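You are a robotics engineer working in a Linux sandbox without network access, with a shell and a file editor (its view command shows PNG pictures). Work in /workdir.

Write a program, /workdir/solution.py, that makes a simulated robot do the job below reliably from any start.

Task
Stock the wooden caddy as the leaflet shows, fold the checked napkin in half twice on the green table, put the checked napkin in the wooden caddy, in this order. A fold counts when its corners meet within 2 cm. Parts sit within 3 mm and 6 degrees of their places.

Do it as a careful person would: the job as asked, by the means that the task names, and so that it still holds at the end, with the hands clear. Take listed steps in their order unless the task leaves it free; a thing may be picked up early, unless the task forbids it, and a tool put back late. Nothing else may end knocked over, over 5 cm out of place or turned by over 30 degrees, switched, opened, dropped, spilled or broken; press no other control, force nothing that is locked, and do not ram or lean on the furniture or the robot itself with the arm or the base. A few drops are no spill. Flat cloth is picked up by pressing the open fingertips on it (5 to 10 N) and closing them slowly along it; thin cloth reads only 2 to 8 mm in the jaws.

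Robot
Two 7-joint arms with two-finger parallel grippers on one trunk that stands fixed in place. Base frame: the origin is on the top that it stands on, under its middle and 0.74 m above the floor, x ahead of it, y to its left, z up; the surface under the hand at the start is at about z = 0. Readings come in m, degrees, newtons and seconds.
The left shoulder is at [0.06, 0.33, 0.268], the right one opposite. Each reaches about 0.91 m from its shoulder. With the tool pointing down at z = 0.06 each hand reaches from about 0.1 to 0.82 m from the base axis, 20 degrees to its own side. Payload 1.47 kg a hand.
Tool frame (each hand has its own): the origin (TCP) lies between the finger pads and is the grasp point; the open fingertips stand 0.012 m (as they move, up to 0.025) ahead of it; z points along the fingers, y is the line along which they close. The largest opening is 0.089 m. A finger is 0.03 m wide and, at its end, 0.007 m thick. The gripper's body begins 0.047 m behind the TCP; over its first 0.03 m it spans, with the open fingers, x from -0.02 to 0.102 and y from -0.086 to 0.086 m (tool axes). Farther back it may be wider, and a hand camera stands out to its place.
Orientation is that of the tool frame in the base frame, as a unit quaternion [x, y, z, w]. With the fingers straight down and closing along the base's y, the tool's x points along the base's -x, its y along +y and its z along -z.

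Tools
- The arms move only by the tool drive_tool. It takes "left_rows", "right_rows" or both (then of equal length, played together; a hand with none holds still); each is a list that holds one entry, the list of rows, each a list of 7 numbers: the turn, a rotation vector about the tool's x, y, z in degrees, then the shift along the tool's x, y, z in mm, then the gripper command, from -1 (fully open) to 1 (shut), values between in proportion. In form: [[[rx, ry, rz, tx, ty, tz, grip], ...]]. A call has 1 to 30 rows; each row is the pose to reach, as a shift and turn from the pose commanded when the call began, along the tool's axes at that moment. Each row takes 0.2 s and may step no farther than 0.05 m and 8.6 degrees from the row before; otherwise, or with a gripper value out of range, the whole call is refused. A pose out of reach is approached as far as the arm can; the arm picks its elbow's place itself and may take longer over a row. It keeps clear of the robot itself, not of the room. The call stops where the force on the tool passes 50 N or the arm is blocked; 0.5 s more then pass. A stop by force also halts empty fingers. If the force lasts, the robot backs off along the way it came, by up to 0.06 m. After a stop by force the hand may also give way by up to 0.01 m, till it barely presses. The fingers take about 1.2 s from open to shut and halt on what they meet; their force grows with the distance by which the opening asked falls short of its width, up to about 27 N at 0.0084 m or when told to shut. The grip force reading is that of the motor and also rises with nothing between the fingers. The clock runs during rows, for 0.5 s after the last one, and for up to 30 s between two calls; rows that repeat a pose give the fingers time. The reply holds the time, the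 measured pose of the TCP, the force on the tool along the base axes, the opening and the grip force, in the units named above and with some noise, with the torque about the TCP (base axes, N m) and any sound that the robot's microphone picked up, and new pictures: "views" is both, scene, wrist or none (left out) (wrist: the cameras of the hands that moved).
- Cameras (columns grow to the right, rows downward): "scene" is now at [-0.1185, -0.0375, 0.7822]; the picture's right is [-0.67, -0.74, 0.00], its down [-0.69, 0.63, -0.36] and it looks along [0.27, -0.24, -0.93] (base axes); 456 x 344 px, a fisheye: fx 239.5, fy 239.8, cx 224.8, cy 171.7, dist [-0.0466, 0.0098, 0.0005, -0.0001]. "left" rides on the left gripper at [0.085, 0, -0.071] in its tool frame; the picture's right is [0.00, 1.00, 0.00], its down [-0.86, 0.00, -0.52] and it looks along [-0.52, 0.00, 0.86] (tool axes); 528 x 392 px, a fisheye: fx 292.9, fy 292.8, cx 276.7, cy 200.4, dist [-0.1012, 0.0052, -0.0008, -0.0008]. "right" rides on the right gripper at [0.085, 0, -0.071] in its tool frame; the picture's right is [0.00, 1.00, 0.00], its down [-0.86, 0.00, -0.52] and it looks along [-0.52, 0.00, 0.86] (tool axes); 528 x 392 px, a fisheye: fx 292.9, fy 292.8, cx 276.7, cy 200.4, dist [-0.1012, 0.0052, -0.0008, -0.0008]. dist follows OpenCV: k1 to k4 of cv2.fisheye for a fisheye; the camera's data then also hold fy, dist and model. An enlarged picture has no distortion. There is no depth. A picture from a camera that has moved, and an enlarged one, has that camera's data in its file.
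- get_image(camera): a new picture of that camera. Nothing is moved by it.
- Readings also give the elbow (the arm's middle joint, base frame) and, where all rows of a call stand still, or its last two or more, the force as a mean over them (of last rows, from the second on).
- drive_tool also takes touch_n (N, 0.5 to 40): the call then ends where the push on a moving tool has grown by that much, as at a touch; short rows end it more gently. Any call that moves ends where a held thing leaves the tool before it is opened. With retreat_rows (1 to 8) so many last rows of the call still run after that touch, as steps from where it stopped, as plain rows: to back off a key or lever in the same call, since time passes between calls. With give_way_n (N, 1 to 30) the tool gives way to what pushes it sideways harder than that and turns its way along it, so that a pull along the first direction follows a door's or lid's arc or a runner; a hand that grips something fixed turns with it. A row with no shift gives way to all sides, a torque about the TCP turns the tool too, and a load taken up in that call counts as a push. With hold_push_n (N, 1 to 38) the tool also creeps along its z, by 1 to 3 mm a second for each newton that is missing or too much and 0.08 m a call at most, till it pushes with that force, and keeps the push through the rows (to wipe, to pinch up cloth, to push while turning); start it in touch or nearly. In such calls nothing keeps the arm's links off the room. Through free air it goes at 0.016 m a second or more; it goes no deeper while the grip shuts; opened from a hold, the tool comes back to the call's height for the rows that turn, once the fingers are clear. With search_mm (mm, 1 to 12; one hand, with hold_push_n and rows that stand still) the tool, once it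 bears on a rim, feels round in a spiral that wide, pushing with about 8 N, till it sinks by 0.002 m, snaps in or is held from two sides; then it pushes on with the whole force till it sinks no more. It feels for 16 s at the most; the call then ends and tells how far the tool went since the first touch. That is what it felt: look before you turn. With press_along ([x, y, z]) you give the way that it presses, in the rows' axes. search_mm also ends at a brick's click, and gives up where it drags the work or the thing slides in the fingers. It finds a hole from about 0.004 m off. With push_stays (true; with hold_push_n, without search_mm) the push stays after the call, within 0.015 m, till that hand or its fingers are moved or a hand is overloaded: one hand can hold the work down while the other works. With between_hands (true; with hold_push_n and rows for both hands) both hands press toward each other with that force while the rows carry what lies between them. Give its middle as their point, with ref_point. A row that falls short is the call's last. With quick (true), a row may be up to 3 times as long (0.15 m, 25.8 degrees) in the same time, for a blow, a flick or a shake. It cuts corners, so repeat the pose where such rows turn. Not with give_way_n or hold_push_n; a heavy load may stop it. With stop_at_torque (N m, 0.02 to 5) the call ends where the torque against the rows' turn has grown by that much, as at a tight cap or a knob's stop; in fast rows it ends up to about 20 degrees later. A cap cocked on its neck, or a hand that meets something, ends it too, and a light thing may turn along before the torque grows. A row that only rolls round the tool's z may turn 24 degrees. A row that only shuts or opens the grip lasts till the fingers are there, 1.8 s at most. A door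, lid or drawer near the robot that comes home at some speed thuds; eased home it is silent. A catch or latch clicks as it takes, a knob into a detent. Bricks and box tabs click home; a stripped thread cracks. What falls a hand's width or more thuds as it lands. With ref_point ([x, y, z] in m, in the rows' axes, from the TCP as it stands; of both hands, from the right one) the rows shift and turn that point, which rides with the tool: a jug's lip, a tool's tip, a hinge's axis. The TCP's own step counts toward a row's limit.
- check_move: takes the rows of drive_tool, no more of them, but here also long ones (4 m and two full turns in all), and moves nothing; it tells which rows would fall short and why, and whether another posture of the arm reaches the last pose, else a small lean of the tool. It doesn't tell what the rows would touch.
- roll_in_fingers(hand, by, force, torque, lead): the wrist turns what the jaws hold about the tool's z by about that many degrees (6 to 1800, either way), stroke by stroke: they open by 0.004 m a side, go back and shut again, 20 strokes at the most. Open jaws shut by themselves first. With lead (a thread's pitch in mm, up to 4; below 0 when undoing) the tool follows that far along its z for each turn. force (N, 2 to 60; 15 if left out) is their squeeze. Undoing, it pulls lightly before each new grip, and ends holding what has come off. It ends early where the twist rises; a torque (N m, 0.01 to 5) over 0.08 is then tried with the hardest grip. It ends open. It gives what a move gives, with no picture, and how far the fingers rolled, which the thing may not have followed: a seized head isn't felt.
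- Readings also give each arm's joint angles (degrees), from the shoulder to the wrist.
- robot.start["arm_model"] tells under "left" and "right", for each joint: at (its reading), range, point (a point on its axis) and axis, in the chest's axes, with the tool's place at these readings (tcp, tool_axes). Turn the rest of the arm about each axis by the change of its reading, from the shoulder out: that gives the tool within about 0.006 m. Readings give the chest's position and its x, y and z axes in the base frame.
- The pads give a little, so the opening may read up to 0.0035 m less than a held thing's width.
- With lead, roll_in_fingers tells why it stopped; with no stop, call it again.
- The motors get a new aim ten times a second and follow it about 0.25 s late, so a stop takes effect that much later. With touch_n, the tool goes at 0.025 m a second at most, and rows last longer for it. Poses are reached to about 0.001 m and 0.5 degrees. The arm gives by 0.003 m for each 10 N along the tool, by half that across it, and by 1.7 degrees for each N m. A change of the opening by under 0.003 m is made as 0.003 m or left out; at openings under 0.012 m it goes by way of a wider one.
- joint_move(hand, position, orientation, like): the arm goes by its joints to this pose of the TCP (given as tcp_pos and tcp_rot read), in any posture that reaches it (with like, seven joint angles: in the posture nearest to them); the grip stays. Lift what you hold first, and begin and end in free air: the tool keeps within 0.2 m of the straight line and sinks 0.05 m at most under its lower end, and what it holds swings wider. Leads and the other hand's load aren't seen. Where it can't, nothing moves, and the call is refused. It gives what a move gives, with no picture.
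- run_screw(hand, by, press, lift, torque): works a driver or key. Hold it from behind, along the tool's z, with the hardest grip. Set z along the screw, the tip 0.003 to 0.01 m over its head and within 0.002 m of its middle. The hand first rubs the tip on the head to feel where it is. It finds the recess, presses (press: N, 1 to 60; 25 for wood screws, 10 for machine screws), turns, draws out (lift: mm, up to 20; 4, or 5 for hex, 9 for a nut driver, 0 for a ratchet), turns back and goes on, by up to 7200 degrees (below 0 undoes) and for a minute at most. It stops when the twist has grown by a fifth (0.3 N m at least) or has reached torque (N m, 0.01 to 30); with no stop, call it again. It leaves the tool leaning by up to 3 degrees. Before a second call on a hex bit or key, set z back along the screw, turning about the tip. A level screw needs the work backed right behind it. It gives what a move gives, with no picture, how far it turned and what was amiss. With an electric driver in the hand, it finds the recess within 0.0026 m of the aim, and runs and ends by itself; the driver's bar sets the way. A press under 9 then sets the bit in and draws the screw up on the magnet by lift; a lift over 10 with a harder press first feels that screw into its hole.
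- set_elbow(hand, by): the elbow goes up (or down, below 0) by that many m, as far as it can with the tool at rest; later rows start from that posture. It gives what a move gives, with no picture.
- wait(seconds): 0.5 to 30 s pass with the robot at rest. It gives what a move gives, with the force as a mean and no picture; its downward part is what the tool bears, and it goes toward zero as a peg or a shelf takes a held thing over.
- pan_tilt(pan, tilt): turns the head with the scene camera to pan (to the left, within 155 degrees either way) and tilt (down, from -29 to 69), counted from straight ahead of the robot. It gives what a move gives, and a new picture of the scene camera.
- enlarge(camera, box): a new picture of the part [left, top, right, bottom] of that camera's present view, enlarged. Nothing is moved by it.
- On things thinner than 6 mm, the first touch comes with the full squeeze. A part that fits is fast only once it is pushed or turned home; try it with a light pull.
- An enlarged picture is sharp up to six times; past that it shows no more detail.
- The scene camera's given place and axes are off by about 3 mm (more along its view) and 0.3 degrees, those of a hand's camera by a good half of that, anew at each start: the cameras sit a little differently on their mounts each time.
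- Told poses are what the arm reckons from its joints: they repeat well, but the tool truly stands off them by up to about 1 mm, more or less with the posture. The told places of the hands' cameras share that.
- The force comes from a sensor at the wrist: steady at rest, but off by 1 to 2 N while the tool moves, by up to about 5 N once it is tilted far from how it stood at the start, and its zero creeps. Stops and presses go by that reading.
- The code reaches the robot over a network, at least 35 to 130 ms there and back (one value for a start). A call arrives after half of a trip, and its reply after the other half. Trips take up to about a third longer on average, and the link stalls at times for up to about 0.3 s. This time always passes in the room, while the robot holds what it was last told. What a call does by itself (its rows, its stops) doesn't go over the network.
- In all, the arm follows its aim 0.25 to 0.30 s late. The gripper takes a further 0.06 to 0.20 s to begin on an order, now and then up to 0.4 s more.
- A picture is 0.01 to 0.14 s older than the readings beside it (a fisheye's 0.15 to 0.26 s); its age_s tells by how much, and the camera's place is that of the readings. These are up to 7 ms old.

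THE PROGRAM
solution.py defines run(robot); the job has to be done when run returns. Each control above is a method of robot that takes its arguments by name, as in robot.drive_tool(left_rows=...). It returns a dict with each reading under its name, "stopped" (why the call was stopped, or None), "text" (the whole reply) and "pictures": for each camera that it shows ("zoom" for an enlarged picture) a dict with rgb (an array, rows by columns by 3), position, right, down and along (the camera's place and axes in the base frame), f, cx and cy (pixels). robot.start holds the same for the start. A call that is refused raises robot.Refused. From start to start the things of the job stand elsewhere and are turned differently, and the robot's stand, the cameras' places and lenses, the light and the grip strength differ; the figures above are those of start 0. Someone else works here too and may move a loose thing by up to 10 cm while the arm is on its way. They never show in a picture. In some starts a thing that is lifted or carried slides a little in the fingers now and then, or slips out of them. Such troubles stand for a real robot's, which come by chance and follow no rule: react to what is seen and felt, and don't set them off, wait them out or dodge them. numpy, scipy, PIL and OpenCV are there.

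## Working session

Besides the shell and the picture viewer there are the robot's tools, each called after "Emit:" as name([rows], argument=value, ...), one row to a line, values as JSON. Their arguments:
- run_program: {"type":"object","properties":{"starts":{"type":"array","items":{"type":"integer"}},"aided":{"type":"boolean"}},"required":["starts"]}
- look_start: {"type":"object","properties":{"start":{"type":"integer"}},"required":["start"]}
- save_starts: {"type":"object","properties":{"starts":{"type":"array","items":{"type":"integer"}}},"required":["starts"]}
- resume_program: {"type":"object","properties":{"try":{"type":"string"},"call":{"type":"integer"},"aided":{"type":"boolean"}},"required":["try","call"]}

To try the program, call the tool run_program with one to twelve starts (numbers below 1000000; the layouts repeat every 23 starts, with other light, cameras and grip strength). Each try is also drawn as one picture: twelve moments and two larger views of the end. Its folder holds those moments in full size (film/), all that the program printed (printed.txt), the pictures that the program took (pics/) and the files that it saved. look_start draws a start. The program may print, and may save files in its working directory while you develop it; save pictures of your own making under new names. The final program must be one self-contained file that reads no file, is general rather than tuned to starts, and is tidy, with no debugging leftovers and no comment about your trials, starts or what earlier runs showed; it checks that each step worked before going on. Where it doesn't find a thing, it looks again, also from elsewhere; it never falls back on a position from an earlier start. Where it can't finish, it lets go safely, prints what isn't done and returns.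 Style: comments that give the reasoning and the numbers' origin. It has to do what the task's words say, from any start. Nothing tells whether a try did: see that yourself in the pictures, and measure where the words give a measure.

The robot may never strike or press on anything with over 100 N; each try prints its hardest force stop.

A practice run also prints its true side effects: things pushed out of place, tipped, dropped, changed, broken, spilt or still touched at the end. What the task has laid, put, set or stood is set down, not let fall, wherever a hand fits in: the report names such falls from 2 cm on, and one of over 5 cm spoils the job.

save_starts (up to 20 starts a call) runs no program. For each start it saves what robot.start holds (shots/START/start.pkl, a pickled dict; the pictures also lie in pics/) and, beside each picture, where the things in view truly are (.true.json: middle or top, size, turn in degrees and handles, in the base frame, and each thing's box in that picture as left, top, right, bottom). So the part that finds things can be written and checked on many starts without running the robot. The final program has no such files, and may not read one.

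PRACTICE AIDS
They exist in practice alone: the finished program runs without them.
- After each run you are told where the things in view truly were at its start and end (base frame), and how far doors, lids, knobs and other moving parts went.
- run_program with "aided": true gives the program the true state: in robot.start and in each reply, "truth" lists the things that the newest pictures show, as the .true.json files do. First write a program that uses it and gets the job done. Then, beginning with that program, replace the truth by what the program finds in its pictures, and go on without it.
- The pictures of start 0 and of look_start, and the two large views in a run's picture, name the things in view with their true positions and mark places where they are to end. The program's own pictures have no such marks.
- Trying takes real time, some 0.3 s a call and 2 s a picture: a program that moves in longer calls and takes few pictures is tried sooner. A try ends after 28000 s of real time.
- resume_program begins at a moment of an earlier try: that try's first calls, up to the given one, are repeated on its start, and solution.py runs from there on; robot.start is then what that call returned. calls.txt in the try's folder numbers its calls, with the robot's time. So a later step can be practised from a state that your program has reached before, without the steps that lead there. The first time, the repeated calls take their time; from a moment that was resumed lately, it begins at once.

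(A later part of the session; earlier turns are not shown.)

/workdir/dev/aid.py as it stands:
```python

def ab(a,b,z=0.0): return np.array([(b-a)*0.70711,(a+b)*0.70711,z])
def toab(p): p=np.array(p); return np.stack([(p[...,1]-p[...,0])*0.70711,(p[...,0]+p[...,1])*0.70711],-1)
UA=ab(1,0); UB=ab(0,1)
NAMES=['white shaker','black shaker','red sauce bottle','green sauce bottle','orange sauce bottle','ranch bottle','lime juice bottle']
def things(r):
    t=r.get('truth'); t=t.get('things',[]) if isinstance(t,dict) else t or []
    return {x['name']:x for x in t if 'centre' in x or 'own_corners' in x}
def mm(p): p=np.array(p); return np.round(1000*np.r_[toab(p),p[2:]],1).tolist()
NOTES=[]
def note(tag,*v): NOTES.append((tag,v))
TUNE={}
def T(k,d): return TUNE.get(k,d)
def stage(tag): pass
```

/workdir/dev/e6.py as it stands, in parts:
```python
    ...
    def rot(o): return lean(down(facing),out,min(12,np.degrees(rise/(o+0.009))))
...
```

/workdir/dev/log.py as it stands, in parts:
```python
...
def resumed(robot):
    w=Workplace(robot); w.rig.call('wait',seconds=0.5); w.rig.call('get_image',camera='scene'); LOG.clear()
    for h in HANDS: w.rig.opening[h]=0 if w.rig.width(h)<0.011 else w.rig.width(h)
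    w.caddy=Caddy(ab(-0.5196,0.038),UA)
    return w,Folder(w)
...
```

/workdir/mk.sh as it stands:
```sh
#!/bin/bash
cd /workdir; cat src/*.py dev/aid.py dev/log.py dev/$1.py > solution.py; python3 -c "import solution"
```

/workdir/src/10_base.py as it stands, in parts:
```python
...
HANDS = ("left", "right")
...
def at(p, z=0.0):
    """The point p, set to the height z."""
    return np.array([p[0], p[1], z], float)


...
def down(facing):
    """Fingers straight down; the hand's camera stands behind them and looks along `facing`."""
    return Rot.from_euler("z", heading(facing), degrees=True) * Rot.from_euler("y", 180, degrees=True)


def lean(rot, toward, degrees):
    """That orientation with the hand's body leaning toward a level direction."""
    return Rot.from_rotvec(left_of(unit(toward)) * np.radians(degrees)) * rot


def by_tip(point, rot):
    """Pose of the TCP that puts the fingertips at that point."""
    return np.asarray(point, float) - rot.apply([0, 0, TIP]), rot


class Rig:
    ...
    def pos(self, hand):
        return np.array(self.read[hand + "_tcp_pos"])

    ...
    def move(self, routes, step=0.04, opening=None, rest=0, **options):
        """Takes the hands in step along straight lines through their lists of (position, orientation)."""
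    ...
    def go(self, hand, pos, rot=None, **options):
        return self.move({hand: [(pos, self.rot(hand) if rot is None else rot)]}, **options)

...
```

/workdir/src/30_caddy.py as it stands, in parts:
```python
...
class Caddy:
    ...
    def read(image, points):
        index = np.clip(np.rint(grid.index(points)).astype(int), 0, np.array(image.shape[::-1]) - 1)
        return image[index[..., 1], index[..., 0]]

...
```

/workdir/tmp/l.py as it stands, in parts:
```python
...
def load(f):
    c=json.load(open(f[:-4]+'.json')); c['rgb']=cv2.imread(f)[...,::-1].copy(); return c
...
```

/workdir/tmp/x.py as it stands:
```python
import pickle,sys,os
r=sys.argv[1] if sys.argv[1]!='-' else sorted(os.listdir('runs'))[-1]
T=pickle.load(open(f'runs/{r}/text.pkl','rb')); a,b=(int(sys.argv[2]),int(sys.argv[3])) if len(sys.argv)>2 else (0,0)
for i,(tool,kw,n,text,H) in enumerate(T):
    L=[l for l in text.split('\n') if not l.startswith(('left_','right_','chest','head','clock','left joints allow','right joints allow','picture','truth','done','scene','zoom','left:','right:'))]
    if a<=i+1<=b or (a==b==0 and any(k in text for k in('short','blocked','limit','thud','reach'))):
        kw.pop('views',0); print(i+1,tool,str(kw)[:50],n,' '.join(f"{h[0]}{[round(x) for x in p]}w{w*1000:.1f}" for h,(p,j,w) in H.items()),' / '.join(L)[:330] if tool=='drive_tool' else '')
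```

```bash
cd /workdir && python3 tmp/x.py - 12 40 | grep -v "enlarge\|get_im"
```

```text
12 drive_tool {'hold_push_n': 8} [7] l[-22, 338, 24]w46.0 r[-299, 150, 200]w30.4 stops so far: 1
13 drive_tool {'hold_push_n': 8} [11] l[-38, 338, 26]w2.9 r[-299, 150, 200]w30.4 stops so far: 1
14 drive_tool {} [1] l[-36, 337, 31]w2.9 r[-299, 150, 200]w30.4 stops so far: 1
16 drive_tool {} [8] l[-30, 338, 31]w19.9 r[-299, 150, 200]w30.4 left hand out of reach, approached as far as the arm can: row 2 (row 2: the arm would meet the robot's body; short by 0.004 m and 0.0 degrees) / stops so far: 1
17 drive_tool {} [2] l[-29, 337, 82]w49.9 r[-299, 150, 200]w30.4 stops so far: 1
18 drive_tool {} [3] l[-9, 337, 105]w46.0 r[-299, 150, 200]w30.4 stops so far: 1
20 drive_tool {} [6] l[-27, 337, 33]w46.0 r[-299, 150, 200]w30.4 stops so far: 1
21 drive_tool {'hold_push_n': 8} [7] l[-27, 338, 25]w46.8 r[-299, 150, 200]w30.4 stops so far: 1
22 drive_tool {'hold_push_n': 8} [11] l[-42, 338, 26]w3.2 r[-299, 150, 200]w30.4 stops so far: 1
23 drive_tool {} [1] l[-41, 338, 31]w3.2 r[-299, 150, 200]w30.4 stops so far: 1
25 drive_tool {} [8] l[-41, 338, 31]w13.2 r[-299, 150, 200]w30.4 left hand out of reach, approached as far as the arm can: row 1 (row 1: the arm would meet the robot's body; short by 0.006 m and 0.0 degrees) / stops so far: 1
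26 drive_tool {} [2] l[-40, 338, 82]w50.4 r[-299, 150, 200]w30.4 stops so far: 1
27 drive_tool {} [4] l[-8, 337, 105]w46.4 r[-299, 150, 200]w30.4 stops so far: 1
29 drive_tool {} [6] l[-32, 338, 34]w46.4 r[-299, 150, 200]w30.4 stops so far: 1
30 drive_tool {'hold_push_n': 8} [7] l[-34, 337, 25]w46.8 r[-299, 150, 200]w30.4 stops so far: 1
31 drive_tool {'hold_push_n': 8} [11] l[-47, 338, 26]w12.0 r[-299, 150, 200]w30.4 left hand out of reach, approached as far as the arm can: row 9 (row 9: the arm would meet the robot's body; short by 0.0 m and 0.0 degrees) / stops so far: 1
32 drive_tool {} [1] l[-47, 337, 26]w3.6 r[-299, 150, 200]w30.4 left hand out of reach, approached as far as the arm can: row 1 (row 1: the arm would meet the robot's body; short by 0.008 m and 0.0 degrees) / stops so far: 1
34 drive_tool {} [8] l[-47, 339, 26]w12.7 r[-299, 150, 200]w30.4 left hand out of reach, approached as far as the arm can: row 1 (row 1: the arm would meet the robot's body; short by 0.006 m and 0.0 degrees) / stops so far: 1
35 drive_tool {} [2] l[-47, 338, 25]w49.9 r[-299, 150, 200]w30.4 left hand out of reach, approached as far as the arm can: row 1 (row 1: the arm would meet the robot's body; short by 0.025 m and 0.0 degrees) / stops so far: 1
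36 drive_tool {} [5] l[-47, 338, 25]w49.9 r[-299, 150, 200]w30.4 left hand out of reach, approached as far as the arm can: row 1 (row 1: the arm would meet the robot's body; short by 0.039 m and 0.0 degrees) / stops so far: 1
37 drive_tool {} [10] l[-46, 338, 26]w49.9 r[-11, 193, 105]w46.4 stops so far: 1
39 drive_tool {} [8] l[-46, 338, 25]w50.4 r[-301, 150, 199]w46.4 stops so far: 1
```

```bash
cd /workdir && cat > dev/x.py <<'E'
def ok(rig,h,pos,rot,o=0.046):
    b=rig.rot(h).inv(); up=b.apply(pos+[0,0,0.05]-rig.pos(h))
    rows=[[*(b*rot).as_rotvec(degrees=True),*(1000*b.apply(pos-rig.pos(h))),1-2*o/0.089]]
    t=rig.robot.check_move(**{h+'_rows':[[[float(x) for x in r] for r in rows]]})['text']
    return 'short' not in t or 'no row' in t.lower(),t
def run(robot):
    w,f=resumed(robot); rig=w.rig
    rig.move({h:[(at(rig.pos(h),0.16),down(UA))] for h in HANDS})
    rig.go('right',ab(-0.4,0.15,0.25),down(-UB))
    for fc,name in ((-UB,'-b'),(UA,'+a')):
      rig.go('left',ab(-0.08,0.33,0.1),down(fc))
      print(name,rig.read['left_joint angles'])
      for b in (0.34,0.28):
        s=f' b{b}'
        for la,lb in ((0,0),(5,0),(10,0),(0,12),(8,12)):
            lo,hi=-0.08,0.04
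            for _ in range(5):
                m=(lo+hi)/2; g,t=ok(rig,'left',*by_tip(ab(m,b,0),lean(lean(down(fc),UB,lb),UA,la)))
                lo,hi=(m,hi) if g else (lo,m)
            s+=f' {la},{lb}:{lo*1000:.0f}'
        print(s)
    print(t[:400])
    rig.go('left',ab(0,0.5,0.25),down(-UB))
    for fc,name in ((-UB,'-b'),):
      rig.go('right',ab(-0.05,0.25,0.1),down(fc))
      for z in (0,0.12):
        s=f' right z{z}'
        for a in (0,-0.03,-0.08):
            lo,hi=0.25,0.02
            for _ in range(6):
                m=(lo+hi)/2; g,t=ok(rig,'right',*by_tip(ab(a,m,z),down(fc)))
                lo,hi=(m,hi) if g else (lo,m)
            s+=f' a{a}:{lo*1000:.0f}'
        print(s)
E
./mk.sh x
```

```text
(no output)
```

Emit:
resume_program(try="runs/030_start31", call=76, aided=true)

```text
start 31: the program ran to its end; ended at 150 s after 144 calls; force stops 0; side effects: none; picture: runs/033_start31/film.png
truly, at the start (base frame, m): white shaker middle [0.717, -0.297, 0.048], turned 135.0 degrees; black shaker middle [0.674, -0.419, 0.048], turned 135.0 degrees; red sauce bottle middle [0.552, -0.462, 0.055], turned 135.0 degrees; green sauce bottle middle [0.729, -0.364, 0.055], turned 135.0 degrees; orange sauce bottle middle [0.607, -0.407, 0.055], turned 135.0 degrees; ranch bottle middle [0.662, -0.352, 0.055], turned 135.0 degrees; lime juice bottle middle [0.619, -0.474, 0.055], turned 135.0 degrees; checked napkin middle [0.194, 0.027, 0.014], its own corners [[0.247, 0.031, 0.001], [0.231, -0.055, 0.004], [0.12, -0.092, 0.001], [0.168, 0.155, 0.001]], 35% lying open; green table top [0.214, -0.26, 0.0], turned 135.0 degrees; wooden caddy top [0.508, -0.227, 0.006], turned 135.0 degrees; table caddy leaflet middle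 [0.309, -0.598, 0.133], turned 115.0 degrees; wooden caddy middle [0.486, -0.249, 0.015], turned 135.0 degrees
truly, at the end (base frame, m): red sauce bottle middle [0.552, -0.462, 0.055], turned 135.0 degrees; orange sauce bottle middle [0.607, -0.407, 0.055], turned 135.0 degrees; lime juice bottle middle [0.619, -0.474, 0.055], turned 135.0 degrees; checked napkin middle [0.316, 0.072, 0.002], its own corners [[0.256, 0.242, 0.01], [0.488, 0.01, 0.001], [0.494, 0.018, 0.008], [0.248, 0.241, 0.011]], 51% lying open; green table top [0.214, -0.26, 0.0], turned 135.0 degrees; wooden caddy top [0.508, -0.227, 0.006], turned 135.0 degrees
-b [0.2, -32.0, 37.6, 164.2, 27.0, 45.5, 58.4]
 b0.34 0,0:18 5,0:-1 10,0:-20 0,12:36 8,12:18
 b0.28 0,0:2 5,0:-16 10,0:-31 0,12:14 8,12:-12
+a [17.0, -27.5, 18.7, 165.0, 12.7, 42.0, -20.8]
 b0.34 0,0:21 5,0:2 10,0:-20 0,12:36 8,12:21
 b0.28 0,0:10 5,0:-12 10,0:-31 0,12:21 8,12:-9
every row is in reach
 right z0 a0:74 a-0.03:70 a-0.08:38
 right z0.12 a0:49 a-0.03:27 a-0.08:24
```

```bash
cd /workdir && python3 - <<'E'
import pickle
T=pickle.load(open('runs/032_start31/text.pkl','rb'))
for i in (1,3,7,8,9,12,14,16,18,23,27,32,35): print(i,T[i-1][4]['left'])
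print(T[15][3])
E
```

```text
1 ([-19.5, 355.0, 73.8], [17.9, -7.0, -18.6, 156.6, 27.8, 63.3, -64.6], 0.0295)
3 ([-19.5, 354.7, 159.8], [16.5, -50.7, 8.0, 167.7, 7.0, 62.7, -26.3], 0.0295)
7 ([49.4, 450.0, 149.9], [-17.8, -50.0, 12.5, 168.6, 11.0, 61.2, 31.2], 0.0124)
8 ([49.1, 450.0, 150.4], [-17.8, -50.0, 12.6, 168.5, 10.9, 61.3, 31.1], 0.0124)
9 ([-8.3, 337.2, 105.6], [3.0, -53.8, 31.7, 175.2, 30.1, 58.0, 52.5], 0.0456)
12 ([-22.1, 337.8, 24.4], [11.2, -22.5, 28.7, 179.1, 30.7, 21.5, 56.0], 0.046)
14 ([-36.5, 337.3, 30.9], [13.9, -22.8, 26.8, 179.0, 33.9, 19.1, 53.7], 0.0029)
16 ([-29.6, 337.5, 31.2], [14.7, -24.7, 26.2, 180.2, 34.4, 19.9, 53.2], 0.0199)
18 ([-8.7, 337.1, 104.8], [9.2, -50.9, 24.1, 175.5, 22.9, 55.3, 58.0], 0.046)
23 ([-40.9, 337.7, 31.3], [20.0, -21.8, 19.6, 180.0, 31.4, 15.0, 54.9], 0.0032)
27 ([-7.6, 336.8, 104.9], [12.6, -51.0, 20.5, 176.2, 19.3, 54.4, 61.0], 0.0464)
32 ([-47.2, 337.4, 26.1], [29.5, -17.9, 8.8, 180.8, 29.1, 7.7, 55.9], 0.0036)
35 ([-47.0, 338.1, 25.1], [30.1, -17.5, 8.2, 180.9, 29.5, 7.0, 55.5], 0.0499)
clock: 145.6
left_tcp_pos: [0.2596, 0.2177, 0.0312]
left_tcp_rot: [0.919, 0.392, 0.019, 0.044]
left_force: [0.0, 0.0, 0.1]
left_wrist_torque: [0.0, -0.01, -0.01]
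left_gripper_width: 0.0199
left_grasp_force: 0.0
left_joint angles: [14.7, -24.7, 26.2, 180.2, 34.4, 19.9, 53.2]
left_elbow: [-0.023, 0.3281, 0.5541]
left hand out of reach, approached as far as the arm can: row 2 (row 2: the arm would meet the robot's body; short by 0.004 m and 0.0 degrees)
right_tcp_pos: [0.3178, -0.105, 0.1997]
right_tcp_rot: [0.92, 0.392, 0.001, 0.0]
right_force: [-0.1, -0.3, 0.0]
right_wrist_torque: [0.06, 0.0, -0.01]
right_gripper_width: 0.0304
right_grasp_force: 0.1
right_joint angles: [25.8, -24.0, 14.3, 144.4, 6.7, 58.9, -10.7]
right_elbow: [-0.011, -0.35, 0.5559]
left joints allow a turn about the tool's z of: [240.0, 0.0]
chest position: [0.0001, -0.0, 0.268]
chest axes: [[1.0, 0.0, 0.0], [0.0, 1.0, 0.0], [0.0, 0.0, 1.0]]
head pan, tilt: [0.0, 68.8]
stops so far: 1
```

```bash
cd /workdir && ls -la . src dev tmp | head -100 && wc -l src/*.py dev/*.py && cat mk.sh
```

```text
.:
total 100
drwxr-xr-x  9 agent agent  4096 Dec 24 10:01 .
drwxr-xr-x 22 root  root   4096 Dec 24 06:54 ..
drwxr-xr-x  2 agent agent  4096 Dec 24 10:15 dev
-rwxr-xr-x  1 agent agent   114 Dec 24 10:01 mk.sh
drwxr-xr-x  2 agent agent  4096 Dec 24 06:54 pics
drwxr-xr-x 80 agent agent  4096 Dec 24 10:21 runs
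drwxr-xr-x 25 agent agent  4096 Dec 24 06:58 shots
-rw-r--r--  1 agent agent 58937 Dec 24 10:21 solution.py
drwxr-xr-x  2 agent agent  4096 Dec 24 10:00 src
drwxr-xr-x  3 agent agent  4096 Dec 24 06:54 start0
drwxr-xr-x  2 agent agent  4096 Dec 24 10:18 tmp

dev:
total 76
drwxr-xr-x 2 agent agent  4096 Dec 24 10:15 .
drwxr-xr-x 9 agent agent  4096 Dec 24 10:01 ..
-rw-r--r-- 1 agent agent   692 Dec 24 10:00 aid.py
-rw-r--r-- 1 agent agent  2406 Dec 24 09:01 e1.py
-rw-r--r-- 1 agent agent  2838 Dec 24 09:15 e2.py
-rw-r--r-- 1 agent agent  1120 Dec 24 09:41 e3.py
-rw-r--r-- 1 agent agent   245 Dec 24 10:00 e4.py
-rw-r--r-- 1 agent agent   614 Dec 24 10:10 e5.py
-rw-r--r-- 1 agent agent  2250 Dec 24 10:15 e6.py
-rw-r--r-- 1 agent agent 31256 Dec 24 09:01 lib0.py
-rw-r--r-- 1 agent agent  2435 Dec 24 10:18 log.py
-rw-r--r-- 1 agent agent  1471 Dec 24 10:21 x.py

src:
total 76
drwxr-xr-x 2 agent agent  4096 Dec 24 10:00 .
drwxr-xr-x 9 agent agent  4096 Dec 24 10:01 ..
-rw-r--r-- 1 agent agent  6428 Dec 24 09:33 10_base.py
-rw-r--r-- 1 agent agent  5220 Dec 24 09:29 20_view.py
-rw-r--r-- 1 agent agent  5482 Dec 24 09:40 30_caddy.py
-rw-r--r-- 1 agent agent  7749 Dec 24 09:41 40_bottles.py
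-rw-r--r-- 1 agent agent 10097 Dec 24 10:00 50_stock.py
-rw-r--r-- 1 agent agent  5466 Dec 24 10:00 60_cloth.py
-rw-r--r-- 1 agent agent 13897 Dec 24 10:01 70_fold.py

tmp:
total 3428
drwxr-xr-x 2 agent agent    4096 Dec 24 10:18 .
drwxr-xr-x 9 agent agent    4096 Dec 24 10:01 ..
-rw-r--r-- 1 agent agent  628471 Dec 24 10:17 a.png
-rw-r--r-- 1 agent agent  667135 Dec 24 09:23 b.png
-rw-r--r-- 1 agent agent 2130803 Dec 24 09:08 c.png
-rw-r--r-- 1 agent agent     863 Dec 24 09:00 h.py
-rw-r--r-- 1 agent agent     872 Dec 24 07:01 k.py
-rw-r--r-- 1 agent agent     794 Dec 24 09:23 l.py
-rw-r--r-- 1 agent agent     777 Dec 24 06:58 mont.py
-rw-r--r-- 1 agent agent    1410 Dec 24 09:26 mounts.pkl
-rw-r--r-- 1 agent agent     629 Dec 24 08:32 o.py
-rw-r--r-- 1 agent agent     386 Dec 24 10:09 s.py
-rw-r--r-- 1 agent agent     723 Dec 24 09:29 t1.py
-rw-r--r-- 1 agent agent     727 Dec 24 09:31 t2.py
-rw-r--r-- 1 agent agent     408 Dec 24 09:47 t3.py
-rw-r--r-- 1 agent agent     831 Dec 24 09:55 t4.py
-rw-r--r-- 1 agent agent     890 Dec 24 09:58 t5.py
-rw-r--r-- 1 agent agent    1293 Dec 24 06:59 tab.py
-rw-r--r-- 1 agent agent     732 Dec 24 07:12 u.py
-rwxr-xr-x 1 agent agent     231 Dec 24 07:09 v.sh
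-rw-r--r-- 1 agent agent     740 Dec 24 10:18 x.py
-rw-r--r-- 1 agent agent     455 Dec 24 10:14 z.py
  157 src/10_base.py
  108 src/20_view.py
  108 src/30_caddy.py
  135 src/40_bottles.py
  200 src/50_stock.py
  106 src/60_cloth.py
  246 src/70_fold.py
   14 dev/aid.py
   33 dev/e1.py
   42 dev/e2.py
   23 dev/e3.py
    6 dev/e4.py
   11 dev/e5.py
   39 dev/e6.py
  488 dev/lib0.py
   45 dev/log.py
   34 dev/x.py
 1795 total
#!/bin/bash
cd /workdir; cat src/*.py dev/aid.py dev/log.py dev/$1.py > solution.py; python3 -c "import solution"
```

```bash
cd /workdir && cat src/10_base.py src/70_fold.py
```

```text
from itertools import chain

import cv2
import numpy as np
from scipy.optimize import least_squares
from scipy.spatial.transform import Rotation as Rot

# ---------------------------------------------------------------------------
# The robot (figures from its data sheet unless said otherwise)
# ---------------------------------------------------------------------------
HANDS = ("left", "right")
SIDE = {"left": 1, "right": -1}
SHOULDER = {"left": np.array([0.06, 0.33, 0.0]), "right": np.array([0.06, -0.33, 0.0])}
UP = np.array([0.0, 0.0, 1.0])
FULL_OPEN = 0.089
TIP = 0.025            # nearly shut fingertips stand this far ahead of the TCP
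ROW_TURN = 7.5         # degrees a row, under the limit of 8.6


class Trouble(Exception):
    """A step can't be finished; the text says what is wrong."""


def unit(v):
    v = np.asarray(v, float)
    return v / np.linalg.norm(v, axis=-1, keepdims=True)


def at(p, z=0.0):
    """The point p, set to the height z."""
    return np.array([p[0], p[1], z], float)


def way(degrees):
    """Level unit vector with that heading."""
    return np.array([np.cos(np.radians(degrees)), np.sin(np.radians(degrees)), 0.0])


def heading(v):
    return np.degrees(np.arctan2(v[1], v[0]))


def wrap(degrees):
    return (degrees + 180) % 360 - 180


def left_of(v):
    return np.cross(UP, v)


def apart(p, q):
    """Level distance."""
    return float(np.hypot(p[0] - q[0], p[1] - q[1]))


def down(facing):
    """Fingers straight down; the hand's camera stands behind them and looks along `facing`."""
    return Rot.from_euler("z", heading(facing), degrees=True) * Rot.from_euler("y", 180, degrees=True)


def lean(rot, toward, degrees):
    """That orientation with the hand's body leaning toward a level direction."""
    return Rot.from_rotvec(left_of(unit(toward)) * np.radians(degrees)) * rot


def by_tip(point, rot):
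    """Pose of the TCP that puts the fingertips at that point."""
    return np.asarray(point, float) - rot.apply([0, 0, TIP]), rot


class Rig:
    """Moves the arms through poses given in the base frame and keeps the newest readings."""

    def __init__(self, robot):
        self.robot = robot
        self.read = dict(robot.start)
        self.opening = {hand: FULL_OPEN for hand in HANDS}     # as last commanded

    def call(self, tool, **arguments):
        reply = getattr(self.robot, tool)(**arguments)
        self.read.update(reply)
        return reply

    def pos(self, hand):
        return np.array(self.read[hand + "_tcp_pos"])

    def rot(self, hand):
        return Rot.from_quat(self.read[hand + "_tcp_rot"])

    def tip(self, hand):
        return self.pos(hand) + self.rot(hand).apply([0, 0, TIP])

    def facing(self, hand):
        return unit(at(self.rot(hand).apply([-1, 0, 0])))

    def width(self, hand):
        return self.read[hand + "_gripper_width"]

    def force(self, hand):
        return np.array(self.read[hand + "_force"])

    def play(self, paths, **options):
        """Runs rows of (position, orientation, opening) per hand; returns why it stopped, or None.

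        Rows count from the commanded pose. Taking the measured pose for it makes
        each call take out the following error that the one before left."""
        count = max(map(len, paths.values()))
        base = {hand: (self.pos(hand), self.rot(hand)) for hand in paths}
        for first in range(0, count, 30):
            rows = {}
            for hand, path in paths.items():
                part = (path + path[-1:] * (count - len(path)))[first:first + 30]
                origin, back = base[hand][0], base[hand][1].inv()
                rows[hand + "_rows"] = [[np.r_[(back * rot).as_rotvec(degrees=True), 1000 * back.apply(pos - origin),
                                               1 - 2 * opening / FULL_OPEN].tolist() for pos, rot, opening in part]]
                base[hand], self.opening[hand] = part[-1][:2], part[-1][2]
            stopped = self.call("drive_tool", views="none", **rows, **options)["stopped"]
            if stopped:
                return stopped
        return None

    def move(self, routes, step=0.04, opening=None, rest=0, **options):
        """Takes the hands in step along straight lines through their lists of (position, orientation)."""
        paths = {hand: [] for hand in routes}
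        now = {hand: (self.pos(hand), self.rot(hand)) for hand in routes}
        for goals in zip(*routes.values()):
            legs = {hand: (pos - now[hand][0], (now[hand][1].inv() * rot).as_rotvec())
                    for hand, (pos, rot) in zip(routes, goals)}
            count = max(int(max(np.linalg.norm(shift) / step, np.degrees(np.linalg.norm(turn)) / ROW_TURN)) + 1
                        for shift, turn in legs.values())
            for hand, (shift, turn) in legs.items():
                paths[hand] += [(now[hand][0] + shift * part, now[hand][1] * Rot.from_rotvec(turn * part),
                                 self.opening[hand] if opening is None else opening)
                                for part in np.arange(1, count + 1) / count]
            now = dict(zip(routes, goals))
        return self.play({hand: path + path[-1:] * rest for hand, path in paths.items()}, **options)

    def go(self, hand, pos, rot=None, **options):
        return self.move({hand: [(pos, self.rot(hand) if rot is None else rot)]}, **options)

    def shift(self, hands, by, **options):
        return self.move({hand: [(self.pos(hand) + by, self.rot(hand))] for hand in hands}, **options)

    def stay(self, hand, rows=1, opening=None, **options):
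        opening = self.opening[hand] if opening is None else opening
        return self.play({hand: [(self.pos(hand), self.rot(hand), opening)] * rows}, **options)

    @staticmethod
    def wrist_angle(hand, pos, facing):
        """The last joint's angle with the tool down and the elbow straight above the arm's line."""
        return wrap(SIDE[hand] * (heading(facing) - heading(pos - SHOULDER[hand]) - 180))

    def swing(self, hand, pos, facing):
        """A move by the joints into the elbow-up posture, which unwinds the wrist if need be."""
        like = [-SIDE[hand] * heading(pos - SHOULDER[hand]), 10, 0, 110, 0, 60, self.wrist_angle(hand, pos, facing)]
        return self.call("joint_move", hand=hand, position=pos.tolist(), like=[float(a) for a in like],
                         orientation=down(facing).as_quat().tolist())["stopped"]


class ClothHands:
    """The ways in which the hands take hold of cloth, shift it and let it go."""

    BITE = 0.04            # cloth gathered in a pinch; much less springs out from between the pads
    NARROW = 0.013         # the fingers make smaller openings only by way of wider ones

    def __init__(self, place):
        self.place, self.rig = place, place.rig

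    def tips(self, routes, **options):
        return self.rig.move({hand: [by_tip(*pose) for pose in route] for hand, route in routes.items()}, **options)

    def look_at(self, spots, facing, height=0.14):
        """Views {hand: view}, each taken from nearly straight above that hand's spot."""
        self.tips({hand: [(at(spot, height) + 0.04 * facing, down(facing))] for hand, spot in spots.items()}, rest=2)
        return {hand: self.place.look(hand) for hand in spots}

    def layers(self, hand):
        """How many layers the hand holds: each is doubled in the pinch and reads about 2 mm."""
        return int((self.rig.width(hand) + 0.0008) / 0.002)

    def pinch(self, hand, hem, out, facing, layers):
        """Gathers all the layers at a hem, and lifts them just off the table.

        The outer finger starts on the bare table and sweeps the cloth against the inner
        one. That stands higher by the cloth's thickness, so the hand leans to load both."""
        rig, wide = self.rig, self.BITE + 0.006

        def rot(opening):
            return lean(down(facing), out, min(12, np.degrees(0.001 * layers / (opening + 0.009))))

        spot = hem + (wide / 2 - self.BITE) * out
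        self.tips({hand: [(at(spot, z), rot(wide)) for z in (0.06, 0.018, 0.005 + 0.001 * layers)]}, opening=wide)
        rig.stay(hand, 7, hold_push_n=8)
        tip, give = rig.tip(hand), rig.rot(hand) * rot(wide).inv()
        rows = [(*by_tip(tip - (wide - opening) / 2 * out, give * rot(opening)), opening)
                for opening in np.linspace(wide, self.NARROW, 10)[1:]]
        rig.play({hand: rows + [(*rows[-1][:2], 0)] * 2}, hold_push_n=8)
        rig.shift([hand], 0.008 * UP)
        note('pinch', hand, rig.width(hand))

    def rub(self, hand, spot, facing, push, by=None):
        """Presses the fingertips on the cloth and, if told to, drags its top layer by that much."""
        rig = self.rig
        self.tips({hand: [(at(spot, z), down(facing)) for z in (0.05, 0.02, 0.008)]}, opening=self.NARROW)
        rig.stay(hand, 7, hold_push_n=push)
        if by is not None:
            rig.shift([hand], by, step=0.008, hold_push_n=push)
        rig.shift([hand], 0.05 * UP)

    def slip_off(self):
        """Opens a little while drawing back along the leaning fingers, so that the pleats unroll flat."""
        rig = self.rig
        rig.play({hand: [(rig.pos(hand), rig.rot(hand), 0.012)] * 2
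                  + [(rig.pos(hand) + part * (0.006 * UP - rig.rot(hand).apply([0, 0, 0.045])), rig.rot(hand), 0.03)
                     for part in (0.25, 0.5, 0.75, 1)] for hand in HANDS})

    def open_outward(self, out):
        """Opens with the inner fingers standing still, which lets the pleats out the way they came."""
        rig = self.rig
        rig.play({hand: [(rig.pos(hand) + opening / 2 * out, rig.rot(hand), opening)
                         for opening in [*np.linspace(self.NARROW, 0.05, 5), 0.05, 0.05]] for hand in HANDS})

    def pinch_pair(self, hems, out, facing, layers):
        """Both hands take one side, one behind the other; that leaves their bodies little room.

        The hand behind goes first, and leans away from the other's camera."""
        rig = self.rig
        behind, front = sorted(HANDS, key=lambda hand: hems[hand] @ facing)
        self.tips({behind: [(at(hems[behind], 0.1), down(facing))],
                   front: [(at(hems[front], 0.12) + 0.1 * facing, down(facing))]}, opening=self.BITE + 0.006)
        for hand in (behind, front):
            self.tips({hand: [(at(hems[hand], 0.08), down(facing))]}, rest=2)
            hem = hem_near(self.place.look(hand), hems[hand], out)
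            note('hem', hand, None if hem is None else round(1000 * (hem - hems[hand]) @ out))
            if hem is None:
                return False
            self.pinch(hand, hem, out, facing, layers)
            if hand == behind:
                self.tips({hand: [(at(rig.tip(hand), 0.007), lean(down(facing), -facing, 12))]})
        return True


class Folder(ClothHands):
    """Spreads the napkin, folds it twice and lays it in the caddy's tray."""

    INSET = 0.015          # half a finger's width: the pinch then ends flush with the side hem

    def find_napkin(self):
        """An enlarged view of the napkin from the head, its outline there, and the whole view."""
        place = self.place
        place.park()
        for pose in place.HEAD_POSES:
            whole = place.look_with_head(*pose)
            outline = napkin_outline(whole, Grid([0.35, 0, 0.005], (0.55, 0.8), 0.003))
            if outline is not None:
                pixels = whole.pixels(outline)
                box = np.clip([pixels.min(0) - 20, pixels.max(0) + 20], 0, whole.tone.shape[1::-1]).astype(int)
                view = View(self.rig.call("enlarge", camera="scene", box=box.ravel().tolist())["pictures"]["zoom"])
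                return view, outline, whole
        raise Trouble("I can't find the napkin")

    def choose_corners(self, view, outline):
        """Two flat corners {hand: corner} at the ends of one hem, with the cloth beyond that hem."""
        middle = (outline.min(0) + outline.max(0)) / 2
        corners = search_corners(view, at(middle, 0.002), np.ptp(outline, axis=0).max() * 0.7, range(0, 360, 6), 2, 0.002)
        note('corners', [(mm(c.point)[:2], round(heading(c.first)), c.stripes, round(float(c.misfit), 2)) for c in corners[:4]])
        pairs = [(left.misfit + right.misfit, left, right) for left in corners for right in corners
                 if left.stripes == (right.stripes[1], 1 - right.stripes[0])
                 and left.point[1] - right.point[1] > 0.15
                 and abs(self.rig.wrist_angle("left", left.point, -left.first)) < 165
                 and abs(self.rig.wrist_angle("right", right.point, right.second)) < 165]
        return dict(zip(HANDS, min(pairs, key=lambda pair: pair[0])[1:])) if pairs else None

    @staticmethod
    def hems(hand, corner):
        """Directions from a corner that the hand is to take: along the hem to be held, and along the side."""
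        return (corner.first, corner.second)[::SIDE[hand]]

    def flatten(self, hand, corner):
        """Measures the corner from close by, and draws it out till no pleat lies within the bite."""
        for _ in range(3):
            along, side = self.hems(hand, corner)
            facing = -SIDE[hand] * along
            view = self.look_at({hand: corner.point}, facing)[hand]
            corner = measure_corner(view, corner.point, corner.first, 0.02, 2, stripes=[corner.stripes])
            wider = measure_corner(view, corner.point, corner.first, 0.003, 4, 4, stripes=[corner.stripes])
            note('corner', hand, corner.point, corner.misfit, wider.point, wider.misfit)
            if corner.misfit > 0.5:
                return None
            if wider.misfit < 0.45:
                return wider
            side = self.hems(hand, corner)[1]
            self.rub(hand, corner.inside(CHECK), facing, 3, -0.04 * side)
            corner.point = corner.point - 0.04 * side
        return corner

    def stretch(self, side):
        """Draws the held hem taut, to about 1 N; returns the distance between the hands."""
        rig = self.rig

        def pull():
            return (rig.force("right") - rig.force("left")) @ side / 2

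        slack = pull()
        while pull() - slack < 0.75 and apart(rig.pos("left"), rig.pos("right")) < NAPKIN + 0.01:
            rig.move({hand: [(rig.pos(hand) + 0.004 * SIDE[hand] * side, rig.rot(hand))] for hand in HANDS})
        return apart(rig.pos("left"), rig.pos("right")) - 0.002 * (pull() - slack)    # the arms give 2 mm a newton

    def fold_once(self):
        rig, place = self.rig, self.place
        view, outline, whole = self.find_napkin()
        edge, out = table_edge(whole, outline.mean(0))
        side = left_of(out)
        corners = self.choose_corners(view, outline)
        for hand in HANDS:
            rig.swing(hand, at(corners[hand].point, 0.22) + 0.06 * way(45 * SIDE[hand]), -SIDE[hand] * self.hems(hand, corners[hand])[0])
        for hand in HANDS[::-1]:
            corners[hand] = self.flatten(hand, corners[hand])
        for hand in HANDS:
            along, inward = self.hems(hand, corners[hand])
            self.pinch(hand, corners[hand].point + self.INSET * along, -inward, -SIDE[hand] * along, 1)
            rig.shift([hand], 0.012 * UP)
        # the place of the fold
        middle = max((place.caddy.tray @ side) + TRAY_SIZE[0] / 2 + 0.01 + 0.03 + NAPKIN / 2, -1) * side
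        brink = edge @ out
        start = {hand: (rig.tip(hand), heading(rig.facing(hand))) for hand in HANDS}
        self.tips({hand: [(at(tip + part * (middle + 0.14 * SIDE[hand] * side + (brink - 0.075) * out - tip), z),
                           down(way(turn + min(1, 1.6 * part) * wrap(heading(side) - turn))))
                          for part, z in ((0.15, 0.12), (0.35, 0.25), (1, 0.36))]
                   for hand, (tip, turn) in start.items()}, step=0.03)
        width = self.stretch(side)
        note('width', width)
        drop = NAPKIN - self.BITE
        comb = [(0.025, drop + 0.05), (0.025, drop - 0.06), (-0.045, drop - 0.075), (-0.175, 0.145), (max(-0.285, 0.09 - brink), 0.10), (-0.2, 0.125)]
        self.tips({hand: [(at(middle + width / 2 * SIDE[hand] * side + (brink + far) * out, z), down(side)) for far, z in comb]
                   for hand in HANDS}, step=0.025, rest=2)
        free = {}
        for hand in HANDS:
            guess = at(middle + NAPKIN / 2 * SIDE[hand] * side + (brink - 0.03) * out, 0.002)
            free[hand] = measure_corner(place.look(hand), guess, -out if hand == "left" else side, 0.025)
            note('free', hand, free[hand].point, free[hand].misfit, free[hand].stripes, corners[hand].stripes)
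        side = unit(free["left"].point - free["right"].point)
        out, hem = -left_of(side), (free["left"].point + free["right"].point) / 2
        arc = [(0.07, 0.10, 20), (0.025, 0.06, 40), (0, 0.025, 40), (0, 0.014, 40)]
        self.tips({hand: [(at(hem + width / 2 * SIDE[hand] * side - (self.BITE + short + T('short1', 0)) * out, z), lean(down(side), out, tilt))
                          for short, z, tilt in arc] for hand in HANDS}, step=0.02)
        self.slip_off()
        stage('fold1')
        for hand in HANDS:
            self.rub(hand, free[hand].inside(0.02), side, 10)
        views = self.look_at({hand: free[hand].point for hand in HANDS}, side)
        tops = {}
        for hand in HANDS:
            stripes = corners[hand].stripes[::-1]
            tops[hand] = measure_corner(views[hand], at(free[hand].point, 0.005), free[hand].first, 0.013, 4, 8, stripes=[stripes], rim=0)
            note('top', hand, tops[hand].point, tops[hand].misfit)
        stage('pressed1')
        self.ends = {hand: at(free[hand].point + tops[hand].point) / 2 for hand in HANDS}

    def fold_twice(self):
        rig = self.rig
        start, goal = self.ends["left"], self.ends["right"]
        forward = unit(goal - start)
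        facing = -left_of(forward)
        hems = {"left": at(start, 0.003) + 0.012 * facing, "right": at(start, 0.003) + 0.155 * facing}
        self.pinch_pair(hems, -forward, facing, 2)
        crease = (start + goal) / 2
        arc = [(0.08, 0.025, 0), (0.28, 0.07, 3), (0.5, 0.10, 10), (0.76, 0.078, 25), (0.94, 0.04, 35), (1, 0.018, 35)]
        routes = {}
        for hand, away in (("left", 10), ("right", -2)):
            tip = rig.tip(hand)
            travel = (2 * (crease - tip) @ forward + T('over2', 0.005)) * forward + T('side2', 0.006) * facing
            routes[hand] = [(at(tip + part * travel, z), lean(lean(down(facing), -facing, away), forward, tilt)) for part, z, tilt in arc]
        self.tips(routes, step=0.02)
        self.slip_off()
        stage('fold2')
        self.corner, self.forward = goal, forward
        rig.move({hand: [(at(rig.pos(hand), 0.16) - 0.06 * SIDE[hand] * facing * (1 + SIDE[hand]), down(facing))] for hand in HANDS})
        self.rub("right", goal + 0.02 * (facing - forward), facing, 10)
        stage('pressed2')

    def stow(self):
        rig, caddy = self.rig, self.place.caddy
        side = -self.forward
        out = -left_of(side)
        self.place.park()
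        base = at(self.corner, 0.005) - 0.163 * out
        hems = {"right": base + 0.012 * side, "left": base + 0.155 * side}
        self.pinch_pair(hems, -out, side, 4)
        width, here = apart(rig.tip("left"), rig.tip("right")), at(rig.tip("left") + rig.tip("right")) / 2
        drop = NAPKIN / 2 - self.BITE
        tray = at(caddy.tray) + 0.02 * caddy.along
        wall = TRAY_SIZE[1] / 2
        route = [(here + 0.06 * out, 0.07, 0), (here + 0.1 * out, drop + 0.01, 0), (here + 0.1 * out, drop + 0.06, 0),
                 (tray + (wall + 0.035) * out, drop + 0.06, 0), (tray + (wall + 0.035) * out, drop + 0.015, 0),
                 (tray + (wall - 0.055) * out, drop - 0.03, 3), (tray + (wall - 0.105) * out, 0.06, 8),
                 (tray + (wall - 0.02 - drop) * out, 0.028, 10)]
        self.tips({hand: [(at(spot + width / 2 * SIDE[hand] * side, z), lean(lean(down(side), side, away), out, tilt))
                          for spot, z, tilt in route] for hand, away in (("left", 2), ("right", -10))}, step=0.02)
        self.open_outward(-out)
        rig.move({hand: [(at(rig.pos(hand), 0.16) + 0.02 * SIDE[hand] * side, down(side))] for hand in HANDS})
        self.place.park()
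        stage('tray')
```

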